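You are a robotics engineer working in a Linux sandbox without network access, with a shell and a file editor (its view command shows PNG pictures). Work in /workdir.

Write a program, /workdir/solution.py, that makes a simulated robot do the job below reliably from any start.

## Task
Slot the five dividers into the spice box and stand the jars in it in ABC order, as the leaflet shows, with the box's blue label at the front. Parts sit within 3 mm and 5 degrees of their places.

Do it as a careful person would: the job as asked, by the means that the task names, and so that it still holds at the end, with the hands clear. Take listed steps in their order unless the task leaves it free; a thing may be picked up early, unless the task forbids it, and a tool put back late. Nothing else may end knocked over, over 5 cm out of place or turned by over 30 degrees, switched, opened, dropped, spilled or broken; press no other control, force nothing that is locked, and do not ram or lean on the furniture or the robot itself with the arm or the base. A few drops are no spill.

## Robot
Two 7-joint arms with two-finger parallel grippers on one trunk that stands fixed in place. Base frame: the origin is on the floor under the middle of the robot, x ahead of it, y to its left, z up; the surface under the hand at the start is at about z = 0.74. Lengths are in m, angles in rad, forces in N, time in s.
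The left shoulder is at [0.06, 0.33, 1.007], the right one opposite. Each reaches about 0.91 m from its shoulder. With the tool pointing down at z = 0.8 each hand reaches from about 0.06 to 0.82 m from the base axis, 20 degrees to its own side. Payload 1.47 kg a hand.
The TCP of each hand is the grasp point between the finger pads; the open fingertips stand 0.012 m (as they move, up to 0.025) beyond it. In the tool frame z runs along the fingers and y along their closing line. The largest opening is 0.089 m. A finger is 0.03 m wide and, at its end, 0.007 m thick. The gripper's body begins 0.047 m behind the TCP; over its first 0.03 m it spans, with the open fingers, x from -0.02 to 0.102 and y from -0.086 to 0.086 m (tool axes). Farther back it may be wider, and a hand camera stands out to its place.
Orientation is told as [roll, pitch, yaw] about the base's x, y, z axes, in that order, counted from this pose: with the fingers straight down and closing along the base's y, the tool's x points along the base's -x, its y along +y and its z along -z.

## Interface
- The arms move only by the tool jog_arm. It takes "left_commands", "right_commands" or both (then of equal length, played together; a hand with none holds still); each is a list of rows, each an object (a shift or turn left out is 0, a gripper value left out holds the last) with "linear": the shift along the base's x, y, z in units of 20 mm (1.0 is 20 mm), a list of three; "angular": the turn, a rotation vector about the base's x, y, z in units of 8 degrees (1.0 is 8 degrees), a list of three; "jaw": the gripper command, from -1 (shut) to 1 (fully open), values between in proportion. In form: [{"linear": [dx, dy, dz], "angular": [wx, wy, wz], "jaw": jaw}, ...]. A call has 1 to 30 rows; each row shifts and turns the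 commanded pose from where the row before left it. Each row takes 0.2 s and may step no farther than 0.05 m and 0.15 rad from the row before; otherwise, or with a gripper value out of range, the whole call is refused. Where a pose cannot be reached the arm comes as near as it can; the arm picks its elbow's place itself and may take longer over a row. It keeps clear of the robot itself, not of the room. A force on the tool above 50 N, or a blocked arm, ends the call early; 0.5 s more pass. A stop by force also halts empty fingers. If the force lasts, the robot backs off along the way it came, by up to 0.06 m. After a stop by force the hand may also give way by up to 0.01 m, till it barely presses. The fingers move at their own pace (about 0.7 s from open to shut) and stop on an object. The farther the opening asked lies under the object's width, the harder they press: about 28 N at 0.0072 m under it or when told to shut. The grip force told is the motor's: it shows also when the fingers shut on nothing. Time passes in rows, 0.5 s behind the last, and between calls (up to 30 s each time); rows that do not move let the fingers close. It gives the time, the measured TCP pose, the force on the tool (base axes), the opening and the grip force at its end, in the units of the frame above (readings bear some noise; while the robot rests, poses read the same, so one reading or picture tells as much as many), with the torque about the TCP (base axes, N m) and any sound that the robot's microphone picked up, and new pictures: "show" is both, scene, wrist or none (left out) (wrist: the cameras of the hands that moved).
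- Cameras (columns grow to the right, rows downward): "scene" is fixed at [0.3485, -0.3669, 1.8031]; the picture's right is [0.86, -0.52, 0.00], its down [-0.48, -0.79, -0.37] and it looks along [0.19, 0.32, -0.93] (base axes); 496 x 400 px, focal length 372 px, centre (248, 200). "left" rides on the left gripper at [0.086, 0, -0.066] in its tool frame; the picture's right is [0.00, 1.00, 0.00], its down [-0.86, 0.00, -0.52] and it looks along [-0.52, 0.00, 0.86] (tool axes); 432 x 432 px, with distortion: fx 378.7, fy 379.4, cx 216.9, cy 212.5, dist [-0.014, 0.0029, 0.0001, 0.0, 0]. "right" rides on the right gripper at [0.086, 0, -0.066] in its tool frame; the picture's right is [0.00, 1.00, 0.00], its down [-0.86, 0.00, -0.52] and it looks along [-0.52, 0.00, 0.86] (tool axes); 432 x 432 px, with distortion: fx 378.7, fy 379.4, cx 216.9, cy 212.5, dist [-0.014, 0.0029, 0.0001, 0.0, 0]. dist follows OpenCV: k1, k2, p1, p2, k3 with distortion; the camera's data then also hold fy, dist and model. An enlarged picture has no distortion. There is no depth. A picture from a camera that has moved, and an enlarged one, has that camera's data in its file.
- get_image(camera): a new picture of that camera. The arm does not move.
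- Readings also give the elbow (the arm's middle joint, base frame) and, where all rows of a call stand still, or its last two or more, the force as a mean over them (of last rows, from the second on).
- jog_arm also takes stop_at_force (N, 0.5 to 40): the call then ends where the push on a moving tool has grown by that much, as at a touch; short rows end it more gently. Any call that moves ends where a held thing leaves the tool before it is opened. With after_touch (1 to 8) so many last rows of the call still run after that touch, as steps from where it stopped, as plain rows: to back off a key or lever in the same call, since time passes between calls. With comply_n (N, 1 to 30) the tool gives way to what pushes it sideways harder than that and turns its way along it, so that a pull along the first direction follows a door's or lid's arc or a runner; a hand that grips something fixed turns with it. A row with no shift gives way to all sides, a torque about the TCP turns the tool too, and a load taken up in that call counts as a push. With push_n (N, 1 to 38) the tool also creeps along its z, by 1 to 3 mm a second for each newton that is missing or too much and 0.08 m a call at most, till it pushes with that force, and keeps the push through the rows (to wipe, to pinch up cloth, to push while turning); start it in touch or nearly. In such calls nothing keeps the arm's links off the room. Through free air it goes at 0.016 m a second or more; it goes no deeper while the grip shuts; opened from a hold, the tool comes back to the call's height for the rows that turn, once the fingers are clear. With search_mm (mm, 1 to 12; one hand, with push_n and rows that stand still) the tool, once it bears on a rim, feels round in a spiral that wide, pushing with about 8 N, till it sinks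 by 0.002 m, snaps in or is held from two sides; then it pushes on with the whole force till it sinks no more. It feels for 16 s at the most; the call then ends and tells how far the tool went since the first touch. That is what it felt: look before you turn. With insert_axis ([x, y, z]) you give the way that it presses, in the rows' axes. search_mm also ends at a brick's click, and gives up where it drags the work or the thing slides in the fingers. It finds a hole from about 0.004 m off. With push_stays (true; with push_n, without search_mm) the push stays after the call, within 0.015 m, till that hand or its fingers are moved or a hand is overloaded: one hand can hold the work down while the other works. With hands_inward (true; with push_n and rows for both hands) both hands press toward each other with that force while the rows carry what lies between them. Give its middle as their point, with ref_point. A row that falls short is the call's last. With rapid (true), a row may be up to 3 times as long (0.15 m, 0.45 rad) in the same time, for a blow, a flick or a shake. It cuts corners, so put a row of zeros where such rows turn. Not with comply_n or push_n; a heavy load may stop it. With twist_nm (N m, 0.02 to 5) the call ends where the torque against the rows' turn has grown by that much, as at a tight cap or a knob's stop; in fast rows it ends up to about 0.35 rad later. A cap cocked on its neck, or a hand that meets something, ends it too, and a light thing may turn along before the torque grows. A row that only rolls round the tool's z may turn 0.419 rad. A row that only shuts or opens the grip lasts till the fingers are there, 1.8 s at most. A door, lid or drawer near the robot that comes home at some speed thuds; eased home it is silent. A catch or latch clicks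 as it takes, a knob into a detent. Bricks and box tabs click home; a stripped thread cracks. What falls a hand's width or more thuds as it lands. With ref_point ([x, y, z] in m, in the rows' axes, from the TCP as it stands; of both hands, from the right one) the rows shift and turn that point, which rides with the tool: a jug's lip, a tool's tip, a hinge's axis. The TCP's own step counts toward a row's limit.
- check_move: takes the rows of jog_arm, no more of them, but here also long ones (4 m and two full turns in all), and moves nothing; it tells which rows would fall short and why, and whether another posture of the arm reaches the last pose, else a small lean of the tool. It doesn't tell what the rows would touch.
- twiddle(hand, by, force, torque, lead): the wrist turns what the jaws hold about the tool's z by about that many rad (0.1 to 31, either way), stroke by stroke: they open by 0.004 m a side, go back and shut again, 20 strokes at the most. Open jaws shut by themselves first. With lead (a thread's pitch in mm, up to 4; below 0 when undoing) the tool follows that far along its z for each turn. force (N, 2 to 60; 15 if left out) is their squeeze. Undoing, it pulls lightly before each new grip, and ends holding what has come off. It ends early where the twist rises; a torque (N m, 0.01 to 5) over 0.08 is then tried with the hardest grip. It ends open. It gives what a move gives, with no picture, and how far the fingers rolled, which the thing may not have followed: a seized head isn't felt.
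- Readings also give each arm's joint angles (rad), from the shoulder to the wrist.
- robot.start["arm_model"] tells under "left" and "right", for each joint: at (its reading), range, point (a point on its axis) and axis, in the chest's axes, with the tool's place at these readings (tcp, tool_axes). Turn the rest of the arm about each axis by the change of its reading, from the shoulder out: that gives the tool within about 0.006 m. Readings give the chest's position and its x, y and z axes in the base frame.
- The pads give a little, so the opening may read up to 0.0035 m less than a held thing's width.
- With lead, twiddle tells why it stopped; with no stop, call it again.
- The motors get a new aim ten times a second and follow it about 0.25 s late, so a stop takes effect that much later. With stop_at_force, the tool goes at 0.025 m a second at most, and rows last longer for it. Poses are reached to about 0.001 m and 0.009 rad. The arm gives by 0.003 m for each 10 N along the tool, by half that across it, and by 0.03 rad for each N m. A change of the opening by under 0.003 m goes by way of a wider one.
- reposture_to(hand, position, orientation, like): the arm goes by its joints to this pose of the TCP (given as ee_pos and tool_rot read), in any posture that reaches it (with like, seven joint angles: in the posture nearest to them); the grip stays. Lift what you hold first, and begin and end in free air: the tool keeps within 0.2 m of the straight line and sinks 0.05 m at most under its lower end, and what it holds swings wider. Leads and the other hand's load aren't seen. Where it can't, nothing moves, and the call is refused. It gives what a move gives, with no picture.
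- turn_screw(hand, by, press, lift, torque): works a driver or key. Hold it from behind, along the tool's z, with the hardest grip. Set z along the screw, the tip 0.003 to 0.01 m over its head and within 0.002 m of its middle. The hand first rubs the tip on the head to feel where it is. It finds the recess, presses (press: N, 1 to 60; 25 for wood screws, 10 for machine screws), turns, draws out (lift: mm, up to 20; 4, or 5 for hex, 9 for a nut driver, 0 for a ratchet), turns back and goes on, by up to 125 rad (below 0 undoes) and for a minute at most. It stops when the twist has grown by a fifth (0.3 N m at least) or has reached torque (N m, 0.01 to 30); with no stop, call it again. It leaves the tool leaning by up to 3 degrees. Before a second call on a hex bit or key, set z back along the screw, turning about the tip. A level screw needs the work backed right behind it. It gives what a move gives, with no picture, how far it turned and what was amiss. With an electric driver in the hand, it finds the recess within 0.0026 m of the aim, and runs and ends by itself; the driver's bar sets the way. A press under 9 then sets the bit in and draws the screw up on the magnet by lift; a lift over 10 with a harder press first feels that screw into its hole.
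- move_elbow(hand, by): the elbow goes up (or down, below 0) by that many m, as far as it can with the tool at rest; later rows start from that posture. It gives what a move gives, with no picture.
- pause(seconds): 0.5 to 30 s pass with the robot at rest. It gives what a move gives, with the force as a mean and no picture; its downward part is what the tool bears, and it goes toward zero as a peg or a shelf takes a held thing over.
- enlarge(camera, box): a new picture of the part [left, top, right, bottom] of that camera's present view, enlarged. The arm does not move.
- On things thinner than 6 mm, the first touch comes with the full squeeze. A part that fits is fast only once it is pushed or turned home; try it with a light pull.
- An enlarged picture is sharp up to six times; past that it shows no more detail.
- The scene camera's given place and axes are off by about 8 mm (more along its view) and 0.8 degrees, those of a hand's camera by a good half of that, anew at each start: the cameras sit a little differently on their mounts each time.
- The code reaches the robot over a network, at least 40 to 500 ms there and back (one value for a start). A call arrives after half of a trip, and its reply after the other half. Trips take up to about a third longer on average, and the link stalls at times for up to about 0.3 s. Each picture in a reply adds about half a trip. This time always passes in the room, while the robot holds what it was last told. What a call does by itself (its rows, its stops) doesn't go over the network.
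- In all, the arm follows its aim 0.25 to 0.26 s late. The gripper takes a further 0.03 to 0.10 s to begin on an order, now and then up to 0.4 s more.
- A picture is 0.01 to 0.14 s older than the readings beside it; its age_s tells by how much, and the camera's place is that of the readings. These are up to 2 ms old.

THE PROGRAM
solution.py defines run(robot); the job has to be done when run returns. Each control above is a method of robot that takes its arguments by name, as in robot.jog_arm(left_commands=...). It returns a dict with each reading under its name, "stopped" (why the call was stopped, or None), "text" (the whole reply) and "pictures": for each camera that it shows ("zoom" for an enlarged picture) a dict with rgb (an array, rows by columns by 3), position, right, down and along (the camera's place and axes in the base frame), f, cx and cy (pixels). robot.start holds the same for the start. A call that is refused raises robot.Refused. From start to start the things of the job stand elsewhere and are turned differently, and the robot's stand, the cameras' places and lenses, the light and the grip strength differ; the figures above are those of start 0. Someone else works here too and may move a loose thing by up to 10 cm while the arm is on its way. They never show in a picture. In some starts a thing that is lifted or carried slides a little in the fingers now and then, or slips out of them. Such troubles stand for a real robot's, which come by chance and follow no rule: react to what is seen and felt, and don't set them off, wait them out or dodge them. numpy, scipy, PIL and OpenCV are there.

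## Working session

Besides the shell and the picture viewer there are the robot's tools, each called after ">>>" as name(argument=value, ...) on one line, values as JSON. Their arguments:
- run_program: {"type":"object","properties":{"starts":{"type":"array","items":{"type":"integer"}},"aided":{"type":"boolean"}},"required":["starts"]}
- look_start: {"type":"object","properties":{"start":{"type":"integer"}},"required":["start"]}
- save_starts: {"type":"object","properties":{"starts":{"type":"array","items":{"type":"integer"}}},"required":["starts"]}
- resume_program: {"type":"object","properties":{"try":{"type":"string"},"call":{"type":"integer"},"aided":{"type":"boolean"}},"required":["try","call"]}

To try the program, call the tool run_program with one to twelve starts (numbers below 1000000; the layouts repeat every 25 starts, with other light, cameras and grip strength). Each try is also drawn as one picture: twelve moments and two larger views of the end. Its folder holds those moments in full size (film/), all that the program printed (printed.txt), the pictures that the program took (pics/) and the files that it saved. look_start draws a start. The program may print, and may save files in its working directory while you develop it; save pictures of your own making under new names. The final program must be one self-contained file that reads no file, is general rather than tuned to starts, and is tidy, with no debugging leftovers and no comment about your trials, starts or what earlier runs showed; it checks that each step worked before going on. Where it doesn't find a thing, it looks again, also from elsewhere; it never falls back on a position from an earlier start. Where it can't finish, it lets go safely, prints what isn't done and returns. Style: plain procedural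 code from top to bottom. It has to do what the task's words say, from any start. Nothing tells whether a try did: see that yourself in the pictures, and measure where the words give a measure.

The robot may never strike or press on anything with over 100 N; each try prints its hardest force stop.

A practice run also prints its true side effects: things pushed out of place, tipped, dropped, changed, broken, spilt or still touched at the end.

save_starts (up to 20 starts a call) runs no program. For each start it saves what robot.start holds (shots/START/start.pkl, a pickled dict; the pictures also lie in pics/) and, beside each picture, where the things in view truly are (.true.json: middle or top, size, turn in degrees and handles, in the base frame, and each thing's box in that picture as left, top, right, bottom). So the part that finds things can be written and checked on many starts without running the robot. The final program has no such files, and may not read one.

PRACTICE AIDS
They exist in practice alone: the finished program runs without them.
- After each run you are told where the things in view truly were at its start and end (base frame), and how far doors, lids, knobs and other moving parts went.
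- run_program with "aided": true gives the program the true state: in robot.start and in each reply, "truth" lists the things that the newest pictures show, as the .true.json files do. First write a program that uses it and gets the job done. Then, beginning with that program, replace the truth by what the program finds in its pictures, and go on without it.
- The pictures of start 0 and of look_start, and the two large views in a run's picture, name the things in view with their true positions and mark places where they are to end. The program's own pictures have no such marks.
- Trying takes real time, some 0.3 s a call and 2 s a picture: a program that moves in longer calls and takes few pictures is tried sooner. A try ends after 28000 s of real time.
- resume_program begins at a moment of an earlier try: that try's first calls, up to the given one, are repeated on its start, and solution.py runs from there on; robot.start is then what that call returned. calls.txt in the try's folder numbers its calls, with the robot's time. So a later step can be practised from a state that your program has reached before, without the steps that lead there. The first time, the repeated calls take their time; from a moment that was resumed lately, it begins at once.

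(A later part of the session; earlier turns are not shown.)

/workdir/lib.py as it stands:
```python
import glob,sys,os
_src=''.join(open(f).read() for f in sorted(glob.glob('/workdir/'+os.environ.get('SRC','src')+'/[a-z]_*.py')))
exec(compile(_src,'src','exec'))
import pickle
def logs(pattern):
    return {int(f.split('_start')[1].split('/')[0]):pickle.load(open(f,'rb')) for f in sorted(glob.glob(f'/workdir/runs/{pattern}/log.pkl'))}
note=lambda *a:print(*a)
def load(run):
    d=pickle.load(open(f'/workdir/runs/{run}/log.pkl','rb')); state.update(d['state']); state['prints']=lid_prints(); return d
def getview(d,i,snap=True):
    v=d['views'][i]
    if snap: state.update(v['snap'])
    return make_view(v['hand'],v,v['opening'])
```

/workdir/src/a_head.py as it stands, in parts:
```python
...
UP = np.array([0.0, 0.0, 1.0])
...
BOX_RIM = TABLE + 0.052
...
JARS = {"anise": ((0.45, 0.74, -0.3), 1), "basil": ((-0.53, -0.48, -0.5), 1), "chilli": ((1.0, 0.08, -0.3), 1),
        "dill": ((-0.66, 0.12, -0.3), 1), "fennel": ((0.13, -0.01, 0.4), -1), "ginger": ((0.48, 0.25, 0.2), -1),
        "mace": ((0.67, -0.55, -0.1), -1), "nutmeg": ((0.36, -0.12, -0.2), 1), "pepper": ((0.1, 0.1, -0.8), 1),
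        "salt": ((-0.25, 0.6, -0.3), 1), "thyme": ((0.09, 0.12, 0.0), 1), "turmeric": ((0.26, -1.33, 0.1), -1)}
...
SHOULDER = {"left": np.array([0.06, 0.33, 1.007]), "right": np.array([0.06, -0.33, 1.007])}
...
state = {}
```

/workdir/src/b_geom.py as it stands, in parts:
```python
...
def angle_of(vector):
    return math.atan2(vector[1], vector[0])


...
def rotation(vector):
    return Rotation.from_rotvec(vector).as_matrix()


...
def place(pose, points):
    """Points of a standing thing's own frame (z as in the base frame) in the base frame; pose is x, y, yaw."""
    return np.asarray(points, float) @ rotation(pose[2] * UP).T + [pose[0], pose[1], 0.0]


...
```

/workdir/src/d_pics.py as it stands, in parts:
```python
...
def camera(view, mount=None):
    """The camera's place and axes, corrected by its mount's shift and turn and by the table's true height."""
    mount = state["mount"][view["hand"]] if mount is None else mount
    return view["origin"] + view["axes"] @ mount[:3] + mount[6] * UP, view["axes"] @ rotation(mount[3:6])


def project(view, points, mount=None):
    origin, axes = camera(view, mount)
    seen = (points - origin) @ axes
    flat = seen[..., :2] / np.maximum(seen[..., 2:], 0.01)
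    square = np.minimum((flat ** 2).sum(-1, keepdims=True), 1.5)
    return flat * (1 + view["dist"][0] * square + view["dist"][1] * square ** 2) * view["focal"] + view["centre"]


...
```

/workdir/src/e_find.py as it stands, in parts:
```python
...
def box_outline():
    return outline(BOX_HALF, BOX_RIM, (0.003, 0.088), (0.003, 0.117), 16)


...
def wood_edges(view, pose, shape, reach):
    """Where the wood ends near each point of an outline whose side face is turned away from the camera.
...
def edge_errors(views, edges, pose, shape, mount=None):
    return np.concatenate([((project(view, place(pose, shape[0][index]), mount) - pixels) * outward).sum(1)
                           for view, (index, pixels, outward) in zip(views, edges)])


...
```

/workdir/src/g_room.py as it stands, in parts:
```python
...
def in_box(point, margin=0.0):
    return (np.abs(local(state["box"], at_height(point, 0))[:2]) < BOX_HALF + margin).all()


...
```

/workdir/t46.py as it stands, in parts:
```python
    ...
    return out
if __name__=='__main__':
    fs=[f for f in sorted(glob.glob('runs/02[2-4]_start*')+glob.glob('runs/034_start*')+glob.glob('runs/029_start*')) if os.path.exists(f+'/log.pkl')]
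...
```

```bash
cd /workdir; grep -h calibrated runs/037*/notes.txt | cut -c1-110; cat > t52.py <<'E'
from lib import *
np.set_printoptions(suppress=True,linewidth=200,precision=1)
shape=box_outline()
def joint(groups,poses,mounts):
    # groups: list of (hand,where,view)
    x=np.r_[poses[0],poses[1],mounts['left'][:6],mounts['right'][:6],0.001,0,0]
    def un(x,h): return np.r_[x[6:12] if h=='left' else x[12:18],x[18]]
    for reach in (0.005,0.002,0.0015):
        E=[]
        for h,w,v in groups:
            state['mount'][h]=un(x,h); E.append(wood_edges(v,x[3*w:3*w+3],shape,reach))
        res=lambda x:[edge_errors([v],[e],x[3*w:3*w+3],shape,un(x,h))+x[19+(h=='left')] for (h,w,v),e in zip(groups,E)]
        x=least_squares(lambda x:np.concatenate(res(x)),x,loss='soft_l1',f_scale=0.3,x_scale=0.001).x
    return x,res(x),un
if __name__=='__main__':
  out={}
  for f in sorted(glob.glob('runs/037_*')):
    d=load(f[5:]); G=[];K=[];poses={}
    for i,w in enumerate(d['views']):
        if 'rich' in w: G.append((w['hand'],w['rich'][0],getview(d,i,False))); K.append(w['hand'][0]+'%d.%d'%w['rich']); poses[w['rich'][0]]=w['snap']['box']
    old={h:state['mount'][h].copy() for h in SHOULDER}
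    x,R,un=joint(G,poses,state['mount'])
    print(f[5:],len(G),'box',1000*x[:6],'bias',x[19:]*1,'rms',np.concatenate(R).std().round(3))
    for h in SHOULDER: print('   ',h,1000*un(x,h),'old-ref',1000*(old[h]-un(x,h)))
    print('    worst',sorted([(round(float(np.sqrt((r**2).mean())),2),k,len(r)) for r,k in zip(R,K) if len(r)],reverse=True)[:6])
    out[f[5:]]=x
  pickle.dump(out,open('ref.pkl','wb'))
E
python t52.py
```

```text
[63 c23 v9] calibrated right 0.95 [ 0.633  -0.1249 -1.4244] [ 3.7  0.6  1.2 -3.4  7.8  1.9  1.2]
[92 c32 v13] calibrated left 1.0 [ 0.633  -0.1241 -1.4244] [ 6.7 -2.6 -0.2 -2.5  6.2 -3.8  0.1]
[47 c22 v9] calibrated right 1.0 [ 0.6915 -0.1156 -1.6705] [ 5.4 -3.  -2.9 -6.7 -3.1  2.6  2. ]
[67 c31 v13] calibrated left 1.0 [ 0.6915 -0.1151 -1.6705] [ 5.5  1.6  7.6 -1.4  3.2  0.7  0.6]
[58 c23 v9] calibrated right 1.0 [ 0.6276 -0.1657 -1.3618] [  3.3  -0.6   6.5 -10.9  -5.5   6.6   1.6]
[84 c32 v13] calibrated left 1.0 [ 0.6281 -0.1655 -1.3618] [ 3.3 -0.9 -5.9 -4.6  7.6  4.8  1.1]
[50 c23 v9] calibrated right 1.0 [ 0.7264 -0.0686 -1.6806] [ 0.3  2.6 -6.8 -4.6  1.6 -9.   1.7]
[72 c32 v13] calibrated left 1.0 [ 0.7264 -0.0693 -1.6806] [ 2.6  1.7  1.5 -7.6  8.1 -9.4  2.5]
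[55 c24 v9] calibrated right 1.0 [ 0.5969  0.0104 -3.078 ] [ 4.6 -2.5 -1.2  1.6  0.4  0.8  0. ]
[86 c35 v13] calibrated left 1.0 [ 0.5977  0.0104 -3.078 ] [  0.5   0.6  -0.9   8.3 -12.9  -7.6   2.2]
[63 c24 v9] calibrated right 1.0 [ 0.5826 -0.0048 -0.0452] [-0.1 -1.6  2.9  7.   1.6  0.1  1.3]
[94 c33 v13] calibrated left 0.95 [ 0.5826 -0.004  -0.0452] [-0.8  1.6  7.2  1.4  3.1  7.1  1.2]
037_start423 52 box [  633.1  -124.6 -1424.5   455.7   -82.  -1576.9] bias [ 0.2 -0. ] rms 0.295
    left [ 6.1 -2.2 -0.1 -0.5  8.6 -3.5  1.1] old-ref [ 0.6 -0.3 -0.1 -2.  -2.3 -0.3 -1. ]
    right [ 4.6 -0.1  1.  -4.7  5.3  1.2  1.1] old-ref [-0.9  0.7  0.2  1.3  2.5  0.7  0.1]
    worst [(0.56, 'l1.1', 91), (0.55, 'r0.7', 80), (0.52, 'l1.0', 96), (0.51, 'r1.1', 96), (0.47, 'r1.9', 125), (0.45, 'r1.7', 89)]
037_start504 52 box [  691.5  -115.4 -1670.3   455.    -80.5 -1569.1] bias [ 0.1 -0. ] rms 0.276
    left [ 5.4  1.8  8.  -0.2  4.   0.4  1.1] old-ref [ 0.2 -0.2 -0.4 -1.2 -0.7  0.3 -0.5]
    right [ 5.4 -2.9 -3.9 -6.7 -3.3  2.4  1.1] old-ref [-0.  -0.2  1.  -0.1  0.2  0.1  0.9]
    worst [(0.6, 'r0.10', 128), (0.46, 'r1.11', 123), (0.44, 'l1.10', 127), (0.44, 'l0.0', 96), (0.43, 'r0.8', 128), (0.42, 'l0.12', 77)]
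037_start509 52 box [  627.7  -165.7 -1361.    437.8   -99.2 -1578.7] bias [0.1 0.1] rms 0.296
    left [ 3.1 -1.1 -6.4 -5.9  8.6  4.1  1. ] old-ref [ 0.2  0.2  0.5  1.3 -1.   0.8  0.1]
    right [  3.8  -0.2   5.7 -10.3  -6.6   5.5   1. ] old-ref [-0.5 -0.4  0.8 -0.6  1.1  1.1  0.6]
    worst [(0.56, 'l1.8', 119), (0.53, 'l1.0', 95), (0.52, 'l0.1', 128), (0.48, 'l0.0', 90), (0.45, 'r0.11', 128), (0.45, 'l1.10', 126)]
037_start512 52 box [  725.9   -68.7 -1681.8   500.6   -37.8 -1595.5] bias [ 0.2 -0.1] rms 0.339
    left [ 2.1  2.4  0.1 -7.9  8.6 -8.   0.8] old-ref [ 0.5 -0.7  1.4  0.3 -0.5 -1.4  1.7]
    right [ 0.1  3.5 -7.7 -3.7  1.9 -7.7  0.8] old-ref [ 0.2 -0.9  0.9 -0.9 -0.4 -1.3  0.9]
    worst [(0.82, 'l1.1', 96), (0.68, 'r1.11', 115), (0.61, 'r0.10', 124), (0.57, 'r1.10', 128), (0.55, 'r1.12', 89), (0.52, 'r1.0', 96)]
037_start517 52 box [  597.3    10.3 -3073.8   486.3    26.9 -1586.5] bias [0.2 0.1] rms 0.291
    left [  0.5   1.   -1.9   8.3 -13.  -11.    1.1] old-ref [-0.1 -0.4  1.   0.1  0.   3.4  1.2]
    right [ 4.9 -2.9  0.1  1.2  0.9 -3.6  1.1] old-ref [-0.3  0.4 -1.3  0.4 -0.5  4.4 -1. ]
    worst [(0.65, 'l1.1', 96), (0.52, 'r0.0', 96), (0.5, 'r1.11', 128), (0.44, 'l1.10', 124), (0.43, 'l0.8', 124), (0.42, 'l1.8', 121)]
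037_start520 52 box [ 582.5   -4.3 3103.7  430.4  -65.2 4696. ] bias [ 0.1 -0. ] rms 0.253
    left [ 0.3  0.1  8.1 -2.9  0.2  0.9  0.9] old-ref [-1.2  1.5 -0.9  4.3  2.9  6.2  0.3]
    right [-1.4 -1.1  2.4  7.9  4.5 -6.3  0.9] old-ref [ 1.3 -0.5  0.5 -0.9 -2.9  6.4  0.4]
    worst [(0.57, 'l1.10', 128), (0.45, 'r1.1', 89), (0.4, 'l0.8', 124), (0.39, 'r1.11', 125), (0.38, 'r0.0', 95), (0.36, 'l0.0', 124)]
```

```bash
cd /workdir; cat > t53.py <<'E'
from lib import *
from multiprocessing import Pool
cv2.setNumThreads(1)
np.set_printoptions(suppress=True,linewidth=200,precision=2)
shape=box_outline(); REF=pickle.load(open('ref.pkl','rb'))
def cal(hand,views,pose,wz,z0=0.001):
    state['mount'][hand]=np.zeros(7); weights=np.r_[np.full(6,60.0),wz]
    for reach in (0.014,0.006,0.002,0.0015):
        edges=[wood_edges(v,pose,shape,reach) for v in views]
        err=lambda x:np.r_[edge_errors(views,edges,x[:3],shape,x[3:10])+x[10],3*x[10],np.repeat((x[3:10]-[0,0,0,0,0,0,z0])*weights/10,100)]
        fit=least_squares(err,np.r_[pose,state['mount'][hand],0],loss='soft_l1',f_scale=0.3,x_scale=0.001)
        pose,state['mount'][hand]=fit.x[:3],fit.x[3:10]
    return fit.x[3:10]
def onplane(v,m,px,z):
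    o,a=camera(v,m); r=np.c_[(px-v['centre'])/v['focal'],np.ones(len(px))]@a.T
    return o+r*((z-o[2])/r[:,2:])
SETS={'old':(0,'s',0,2,1),'B':(0,'s',0,1,3,4),'C':(0,'s',0,1,3,4,7),'D':(0,'s',0,1,3,4,8,9),'G':(0,'s',0,1,3,4,6,7,10,11),'all0':(0,'s',*range(13)),'B1':(1,0,1,3,4),'C1':(1,0,1,3,4,7),'G1':(1,0,1,3,4,6,7,10,11)}
def one(f):
    d=load(f[5:]); x=REF[f[5:]]; out={}
    for h in SHOULDER:
        ref=np.r_[x[6:12] if h=='left' else x[12:18],x[18]]
        V={w['rich']:getview(d,i,False) for i,w in enumerate(d['views']) if 'rich' in w and w['hand']==h}
        S=[getview(d,i,False) for i in ((0,1,2) if h=='left' else (3,4,5))]
        for name,(w,*ks) in SETS.items():
          for wz in (60,5000):
            vs=[v for k in ks for v in (S if k=='s' else [V[w,k]] if (w,k) in V else [])]
            m=cal(h,vs,x[3*w:3*w+3],wz)
            v=V[1,2]; P=place(x[3:6],[(a*0.087,b*0.058,BOX_RIM) for a in (-1,1) for b in (-1,1)]); px=project(v,P,ref)
            e1=np.linalg.norm(onplane(v,m,px,BOX_RIM)-onplane(v,ref,px,BOX_RIM),axis=1).max()
            v=V[1,7]; o,a=camera(v,ref); p=o+a@[0,0.0,0.14]; px=project(v,p[None],ref)
            e2=np.linalg.norm(onplane(v,m,px,p[2])-onplane(v,ref,px,p[2]))
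            out[name,wz,h]=(1000*e1,1000*e2,1000*np.linalg.norm((m-ref)[3:6]))
    return out
if __name__=='__main__':
    R=Pool(2).map(one,sorted(glob.glob('runs/037_*')),1)
    for name in SETS:
      for wz in (60,5000):
        a=np.array([r[name,wz,h] for r in R for h in SHOULDER]); print(name,wz,'rms',np.sqrt((a**2).mean(0)),'max',a.max(0))
E
timeout 570 python t53.py
```

```text
old 60 rms [0.62 0.48 2.94] max [1.43 0.84 5.87]
old 5000 rms [0.47 0.52 3.08] max [0.7  0.88 6.29]
B 60 rms [0.45 0.43 1.75] max [0.68 0.66 2.88]
B 5000 rms [0.4  0.42 1.75] max [0.63 0.66 2.92]
C 60 rms [0.48 0.48 1.75] max [0.74 0.86 2.65]
C 5000 rms [0.42 0.46 1.71] max [0.65 0.8  2.64]
D 60 rms [0.38 0.42 1.79] max [0.58 0.65 2.95]
D 5000 rms [0.37 0.4  1.76] max [0.55 0.61 2.95]
G 60 rms [0.38 0.46 1.67] max [0.62 0.84 2.54]
G 5000 rms [0.38 0.45 1.67] max [0.62 0.84 2.54]
all0 60 rms [0.34 0.42 1.46] max [0.5  0.7  2.12]
all0 5000 rms [0.34 0.41 1.45] max [0.53 0.7  2.12]
B1 60 rms [0.44 0.28 1.69] max [0.77 0.48 2.51]
B1 5000 rms [0.38 0.42 1.9 ] max [0.53 0.77 2.73]
C1 60 rms [0.43 0.42 1.71] max [0.69 0.89 2.68]
C1 5000 rms [0.39 0.4  1.62] max [0.58 0.86 2.47]
G1 60 rms [0.34 0.29 1.45] max [0.55 0.51 2.  ]
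G1 5000 rms [0.33 0.3  1.42] max [0.56 0.51 2.01]
```

```bash
cd /workdir; cat > t54.py <<'E'
from lib import *
import re
np.set_printoptions(suppress=True,linewidth=200,precision=2)
rows=[]; over=[]
for f in sorted(glob.glob('runs/03[56]_*')):
    if f.endswith('520'): continue
    d=load(f[5:]); L=open(f+'/notes.txt').read().splitlines(); last={}
    for k,l in enumerate(L):
        m=re.search(r' v(\d+)\] stood (\w+) True \[\s*(\S+)\s+(\S+)\s*\] (\S+)',l)
        if not m: continue
        w=d['views'][int(m[1])-1]; spot=w['snap']['jars'][m[2]]; state['box']=w['snap']['box']
        if not in_box(spot) or w['hand']!='left': continue
        e=rotation(spot[2]*UP)@[float(m[3]),float(m[4]),0]; ax=w['tool'][1]
        s=re.search(r'set \[\s*(\S+)\s+(\S+)\s+(\S+?)\s*\]',L[k-1]); s=np.array([float(x) for x in s.groups()])
        rows.append(np.r_[e[:2],(e@ax)[:2],s[:2],(s@ax)[:2],(e-s)[:2],((e-s)@ax)[:2],s[2]]); last[m[2]]=spot[:2]+e[:2]/1000
    state['box']=d['state']['box']
    over.append([1000*(d['state']['jars'][n][:2]-last[n]) for n in JARS])
R=np.array(rows); print(len(R)); 
for n,c in zip(['e base','e tool','set base','set tool','e-s base','e-s tool'],range(0,12,2)): print(n,R[:,c:c+2].mean(0),R[:,c:c+2].std(0))
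print('z',R[:,12].mean(),R[:,12].std(),'corr e,s',np.corrcoef(R[:,0],R[:,4])[0,1],np.corrcoef(R[:,1],R[:,5])[0,1])
print(np.percentile(np.linalg.norm(R[:,:2],axis=1),[25,50,75,90,99]))
O=np.array(over); print('overview - close, by cell',O.mean(0).T,'std',O.std(0).mean(0),'per run mean std',O.mean(1).std(0),'within',(O-O.mean(1,keepdims=True)).std((0,1)))
E
python t54.py
```

```text
299
e base [ 0.13 -0.23] [0.69 0.64]
e tool [0.18 0.14] [0.71 0.63]
set base [ 0.18 -0.16] [0.61 0.58]
set tool [0.16 0.04] [0.64 0.58]
e-s base [-0.05 -0.06] [0.39 0.36]
e-s tool [0.01 0.1 ] [0.38 0.36]
z 0.11438127090301002 0.5627457784419512 corr e,s 0.8315019845566936 0.8324347759234676
[0.51 0.8  1.12 1.48 2.28]
overview - close, by cell [[ 0.21  0.07  0.03  0.1  -0.02  0.07  0.07 -0.   -0.27 -0.2   0.32 -0.06]
 [ 0.08  0.09  0.07 -0.12  0.08  0.01  0.09 -0.12  0.07  0.18  0.2  -0.09]] std [0.38 0.48] per run mean std [0.25 0.37] within [0.33 0.33]
```

```bash
cd /workdir; grep -B5 -A1 "\] set " runs/036_start515/notes.txt | cut -c1-110 | head -64
```

```text
[460 c183 v46] take anise left [0.67  0.471 3.116] -46.0 0.0 {'anise': 0.9} [0.  0.1 0.5]
[463 c184 v46]   settle left [-0.4 -0.2  0.4] [-0.09 -0.48  0.16]
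[471 c187 v46]   settle left [-0.5 -0.8 -0.2] [ 0.12 -0.12  0.3 ]
[475 c189 v47]   settle left [-1.   0.  -0.3] [ 0.04 -0.2   0.3 ]
[476 c190 v47]   settle left [ 0.3 -0.5  0.2] [-0.08  0.08 -0.1 ]
[478 c191 v47] set [-0.3  1.  -0. ] [0.5, -0.3, -0.1] 0.0428
[482 c194 v48] stood anise True [-0.6 -0.3] -0.3
--
[488 c197 v49]   settle left [ 0.5 -0.2  0. ] [ 0.02  0.16 -0.1 ]
[496 c200 v49]   settle left [-0.4  0.2  0. ] [0.3  0.29 0.08]
[500 c202 v50]   settle left [ 0.1 -0.8  0.1] [0.3  0.29 0.08]
[501 c203 v50]   settle left [0.2 0.9 0.5] [-0.16 -0.04  0.08]
[502 c204 v50]   settle left [-0.7  0.2 -0.3] [-0.16 -0.04  0.08]
[505 c206 v50] set [-0.1 -0.3  0.1] [0.0, -0.2, 1.0] 0.0426
[508 c209 v51] stood basil True [ 0.2 -0.1] -0.1
--
[516 c212 v52]   settle left [0.4 0.  0.2] [ 0.22 -0.22 -0.37]
[525 c215 v52]   settle left [ 0.1 -0.6 -0.3] [ 0.38 -0.02 -0.33]
[529 c217 v53]   settle left [ 0.6 -0.7  0. ] [ 0.33  0.01 -0.27]
[530 c218 v53]   settle left [-0.4  0.3  0.5] [-0.07 -0.36  0.25]
[531 c219 v53]   settle left [-0.2 -0.3 -0.3] [-0.03  0.41 -0.33]
[534 c221 v53] set [ 0.3 -0.1  0.2] [-0.5, -0.1, 0.5] 0.0422
[537 c224 v54] stood chilli True [0.4 0.3] -0.1
--
[546 c227 v55]   settle left [0.7 0.8 0.9] [-0.15  0.15 -0.26]
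[554 c230 v55]   settle left [ 1.3 -0.2 -0.7] [-0.21  0.01 -0.05]
[555 c231 v55]   settle left [-0.4  0.1 -0.8] [-0.21  0.01 -0.05]
[559 c233 v56]   settle left [-0.7  0.4  0.6] [ 0.14  0.22 -0.05]
[560 c234 v56]   settle left [ 0.   0.2 -0.3] [-0.25 -0.15 -0.05]
[562 c235 v56] set [ 0.2 -0.4  0.4] [0.3, -0.7, 0.4] 0.0424
[565 c238 v57] stood dill True [ 0.1 -0.4] -0.5
--
[575 c241 v58]   settle left [ 1.1 -1.1  0.1] [ 0.27  0.06 -0.11]
[576 c242 v58]   settle left [-0.4  0.6  0.1] [-0.12 -0.24  0.35]
[582 c245 v58]   settle left [0.3 0.4 0.2] [-0.05 -0.01  0.18]
[587 c247 v59]   settle left [-0.4  0.6  0.4] [0.   0.   0.19]
[588 c248 v59]   settle left [-0.4  0.6 -0. ] [-0.05 -0.01  0.18]
[590 c249 v59] set [0.7 0.3 0.2] [-0.5, 0.4, 0.2] 0.0425
[593 c252 v60] stood fennel True [0.2 0.7] 0.2
--
[598 c255 v61]   settle left [ 1.3 -0.1 -0.1] [-0.3   0.06  0.1 ]
[606 c258 v61]   settle left [1.4 0.5 1.5] [-0.11  0.26 -0.32]
[607 c259 v61]   settle left [-1.   0.4 -0.9] [ 0.15 -0.09  0.2 ]
[611 c261 v62]   settle left [-0.3 -0.  -0.8] [ 0.15 -0.09  0.2 ]
[612 c262 v62]   settle left [-0.2 -0.  -0.3] [ 0.15 -0.09  0.2 ]
[614 c263 v62] set [ 0.4 -0.1 -0.1] [-0.9, 0.2, 0.3] 0.0424
[618 c266 v63] stood fennel True [0.9 0.6] -0.6
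--
[624 c269 v64]   settle left [-0.4  0.1  0.5] [-0.49  0.01 -0.08]
[632 c272 v64]   settle left [-0.1  0.5  0.9] [ 0.2   0.37 -0.34]
[636 c274 v65]   settle left [0.5 0.6 0.2] [ 0.2   0.37 -0.34]
[637 c275 v65]   settle left [-0.4  0.2 -0.4] [-0.2   0.12  0.17]
[638 c276 v65]   settle left [-0.4  0.2 -0.1] [ 0.04 -0.36  0.17]
[641 c278 v65] set [-0.3  0.5  0.3] [0.3, 1.1, -0.5] 0.0424
[644 c281 v66] stood ginger True [-0.  -0.8] 0.7
--
[661 c287 v67]   settle left [0.5 0.7 1.2] [ 0.04 -0.2   0.28]
[662 c288 v67]   settle left [-0.4 -0.2 -0.7] [ 0.16 -0.16 -0.35]
[667 c290 v68]   settle left [-0.8 -0.8 -1.4] [ 0.08 -0.24 -0.35]
[668 c291 v68]   settle left [0.4 0.3 0.3] [0.16 0.57 0.16]
[669 c292 v68]   settle left [-0.  -0.2 -0.1] [ 0.04 -0.2   0.28]
[671 c293 v68] set [ 0.6 -0.6 -0.2] [0.3, -0.1, 0.3] 0.0429
[674 c296 v69] stood mace True [ 1.6 -0.1] 0.0
[678 c298 v70] take nutmeg left [ 0.453  0.362 -2.413] -93.0 0.0 {'nutmeg': 0.94} [ 0.5 -0.  -3.3]
```

```bash
cd /workdir; cat > t55.py <<'E'
from lib import *
import re
np.set_printoptions(suppress=True,linewidth=200,precision=2)
rows=[]
ax=lambda o:Rotation.from_euler("xyz",o['left_tool_rot']).as_matrix()@np.diag([-1.,1,-1])
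for f in sorted(glob.glob('runs/03[56]_*')):
    if f.endswith('520'): continue
    d=load(f[5:]); L=open(f+'/notes.txt').read().splitlines(); C=d['calls']
    for k,l in enumerate(L):
        m=re.search(r' v(\d+)\] stood (\w+) True \[\s*(\S+)\s+(\S+)\s*\] (\S+)',l)
        if not m: continue
        w=d['views'][int(m[1])-1]; spot=w['snap']['jars'][m[2]]; state['box']=w['snap']['box']
        if not in_box(spot) or w['hand']!='left': continue
        e=rotation(spot[2]*UP)@[float(m[3]),float(m[4]),0]
        s=re.search(r' c(\d+) .*set \[\s*(\S+)\s+(\S+)\s+(\S+?)\s*\]',L[k-1]); c=int(s[1])-1; s=np.array([float(x) for x in s.groups()[1:]])
        g=max(j for j in range(c) if C[j][1].get('left_commands')==[{'jaw':-1.0}])
        A,G=ax(C[c][2]),ax(C[g][2]); t=rotation((angle_of(A[:,0])-angle_of(G[:,0]))*UP)@G[:,2]
        o=C[c+1][2]; rel=1000*(np.array(o['left_ee_pos'])-C[c][2]['left_ee_pos'])
        rows.append(np.r_[e[:2],s[:2],1000*(A[:2,2]-t[:2]),rel[:2],1000*A[:2,2]])
R=np.array(rows); y=R[:,:2].ravel()
for cols in ((2,),(2,4),(2,4,6),(2,4,6,8)):
    X=np.c_[tuple(R[:,c:c+2].ravel() for c in cols)]; b=np.linalg.lstsq(X,y,rcond=None)[0]; print(b*[1,1000,1,1000][:len(b)],(y-X@b).std().round(3))
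print(R.std(0))
E
python t55.py
```

```text
[0.94] 0.37
[ 0.94 61.33] 0.331
[ 0.95 62.06  0.1 ] 0.33
[ 0.95 42.92  0.1  17.95] 0.325
[0.69 0.64 0.61 0.58 2.63 2.55 0.35 0.34 4.01 4.13]
```

```bash
cd /workdir && ls src && wc -l src/* && cat build.py && cat ed.py && cat src/a_head.py
```

```text
a_head.py
b_geom.py
c_move.py
d_pics.py
dbg.py
e_find.py
f_lids.py
g_room.py
g_spot.py
h_look.py
h_pick.py
i_jars.py
j_box.py
k_div.py
z_run.py
   99 src/a_head.py
  120 src/b_geom.py
  159 src/c_move.py
   85 src/d_pics.py
   32 src/dbg.py
  123 src/e_find.py
  105 src/f_lids.py
  109 src/g_room.py
  201 src/g_spot.py
  173 src/h_look.py
  163 src/h_pick.py
  246 src/i_jars.py
  103 src/j_box.py
  168 src/k_div.py
   32 src/z_run.py
 1918 total
import glob,sys
src=''.join(open(f).read() for f in sorted(glob.glob('/workdir/src/[a-z]_*.py')))
if 'final' in sys.argv:
    src=''.join(l for l in src.splitlines(True) if not l.rstrip().endswith('#dbg')).rstrip()+'\n'
else:
    src+=''.join(open(f).read() for f in sys.argv[1:])+open('/workdir/src/dbg.py').read()
compile(src,'solution.py','exec'); open('/workdir/solution.py','w').write(src); print(len(src.splitlines()),'lines')
def sub(f,*pairs):
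    p='/workdir/src/'+f+'.py'; s=open(p).read()
    for a,b in zip(pairs[::2],pairs[1::2]):
        assert a in s,(f,a); s=s.replace(a,b)
    open(p,'w').write(s)
def swap(f,start,end,new):
    p='/workdir/src/'+f+'.py'; s=open(p).read()
    i=s.index(start); j=len(s) if end is None else s.index(end,i+1)
    open(p,'w').write(s[:i]+new+s[j:])
"""Slot the five dividers into the spice box and stand the jars in it in ABC order.

The hand cameras are first calibrated on the box. The box is then drawn to where the arms reach it, with its
label to the front. The parts go in in the leaflet's order; each is looked at before it is taken and after it
is placed. A part that has been moved or has slipped is searched for, picked up as it lies and set right.
Lengths are in m and angles in rad, in the base frame unless said otherwise.
"""
import functools
import itertools
import math

import cv2
import numpy as np
from scipy.ndimage import binary_closing, binary_erosion, binary_opening, gaussian_filter1d
from scipy.optimize import least_squares
from scipy.spatial.transform import Rotation

TABLE = 0.74
WALL_HEIGHT = 2.0
UP = np.array([0.0, 0.0, 1.0])

# The box's own frame: x along its length, y from the label's side to the back.
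BOX_HALF = np.array([0.1235, 0.0945])
BOX_RIM = TABLE + 0.052
BOX_FLOOR = TABLE + 0.012
BOX_WALL = 0.01
BOX_FRONT_YAW = -math.pi / 2
PITCH = 0.058

DIVIDER_LENGTH = {"long": 0.233, "short": 0.175}
DIVIDER_HEIGHT = 0.040
DIVIDER_THICK = 0.005
RACKED_TOP = TABLE + 0.046

# Where the notches lie along a divider, and heights (from its middle) at which their sides show.
NOTCHES = {"long": ((-PITCH, 0.0, PITCH), (0.006, 0.015)), "short": ((-PITCH / 2, PITCH / 2), (-0.004, -0.01, -0.016))}

RACK_PITCH = 0.04
RACK_ORDER = ("short", "long", "short", "long", "short")
GROOVES = [("long", (0.0, PITCH / 2, 0.0)), ("long", (0.0, -PITCH / 2, 0.0)), ("short", (-PITCH, 0.0, math.pi / 2)),
           ("short", (0.0, 0.0, math.pi / 2)), ("short", (PITCH, 0.0, math.pi / 2))]

JAR_RADIUS = 0.0215
JAR_HEIGHT = 0.078
LID_RADIUS = 0.0211
LID_FIT = 0.68
EXPECTED_LID_FIT = 0.56
PRINT_WIDTH = 0.0376

# The space before, the width of and the space after each letter of the lids' type, where a capital is 69 high.
LETTERS = {"A": (2, 68, 2), "B": (7, 61, 4), "C": (4, 65, 3), "D": (7, 61, 4), "E": (7, 56, 4), "F": (7, 50, 4),
           "G": (4, 67, 7), "H": (7, 58, 7), "I": (7, 14, 7), "L": (7, 51, 3), "M": (7, 69, 7), "N": (7, 58, 7),
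           "P": (7, 56, 4), "R": (7, 63, 2), "S": (3, 60, 4), "T": (1, 59, 1), "U": (6, 60, 6), "Y": (2, 63, 2)}

# In ABC order: the lid's shade against the table's, and whether its print is lighter (1) or darker (-1) than it.
JARS = {"anise": ((0.45, 0.74, -0.3), 1), "basil": ((-0.53, -0.48, -0.5), 1), "chilli": ((1.0, 0.08, -0.3), 1),
        "dill": ((-0.66, 0.12, -0.3), 1), "fennel": ((0.13, -0.01, 0.4), -1), "ginger": ((0.48, 0.25, 0.2), -1),
        "mace": ((0.67, -0.55, -0.1), -1), "nutmeg": ((0.36, -0.12, -0.2), 1), "pepper": ((0.1, 0.1, -0.8), 1),
        "salt": ((-0.25, 0.6, -0.3), 1), "thyme": ((0.09, 0.12, 0.0), 1), "turmeric": ((0.26, -1.33, 0.1), -1)}

# The shades of the spices, against the table's.
SPICES = {"anise": (0.3, -0.4, -0.8), "basil": (-0.06, -0.62, -0.8), "chilli": (1.05, -0.22, -0.8),
          "dill": (-0.09, -0.53, -0.65), "fennel": (0.14, -0.45, -0.45), "ginger": (0.29, -0.42, -0.1),
          "mace": (0.6, -0.75, -0.45), "nutmeg": (0.48, -0.38, -0.9), "pepper": (0.17, -0.03, -1.15),
          "salt": (0.11, 0.07, 0.15), "thyme": (0.06, -0.45, -0.75), "turmeric": (0.45, -1.15, -0.2)}

# The shade of each divider's wood, and the way it drifts from glare to shadow.
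WOODS = {"long": ((0.44, -0.2, -0.4), (0.24, -0.42)), "short": ((0.24, -0.22, 0.2), (0.1, -0.3))}

# For each stage of the search for a part's pose: the edges' blur (pixels), the guesses kept and the step.
SEARCH_STAGES = [(4.0, 300, 0.003), (2.5, 100, 0.002), (1.5, 40, 0.001), (0.8, 12, 0.0005), (0.6, 4, 0.00025)]

SHOULDER = {"left": np.array([0.06, 0.33, 1.007]), "right": np.array([0.06, -0.33, 1.007])}
SIDE = {"left": 1, "right": -1}
PLAIN_POSTURE = [0.18, -0.4, 0.0, 2.1, 0.0, 0.9, 0.0]
FULL_OPENING = 0.089
CAMERA_PLACE = np.array([0.086, 0.0, -0.066])
CAMERA_SLANT = 0.543
EASY_STRETCH = 0.625
FULL_STRETCH = 0.644
WRIST_RANGE = math.radians(155)

TRAVEL_HEIGHT = 0.89
TURNING_HEIGHT = 0.93
MEETING_POINT = np.array([0.5, 0.0, 0.98])
JAR_OPENING = 0.055
DIVIDER_OPENING = 0.028
DIVIDER_LIFT = 0.085

MAP_MIDDLE = np.array([0.64, 0.0, 0.0])
MAP_HALF = (0.44, 0.76)
MAP_PIXEL = 0.004
SURVEY_SPOTS = {"left": [(0.52, 0.33), (0.78, 0.33), (0.78, 0.05)],
                "right": [(0.52, -0.05), (0.78, -0.2), (0.58, -0.38)]}
FAR_AWAY = [9.0] * 3 + [0.0] * 4

state = {}
```

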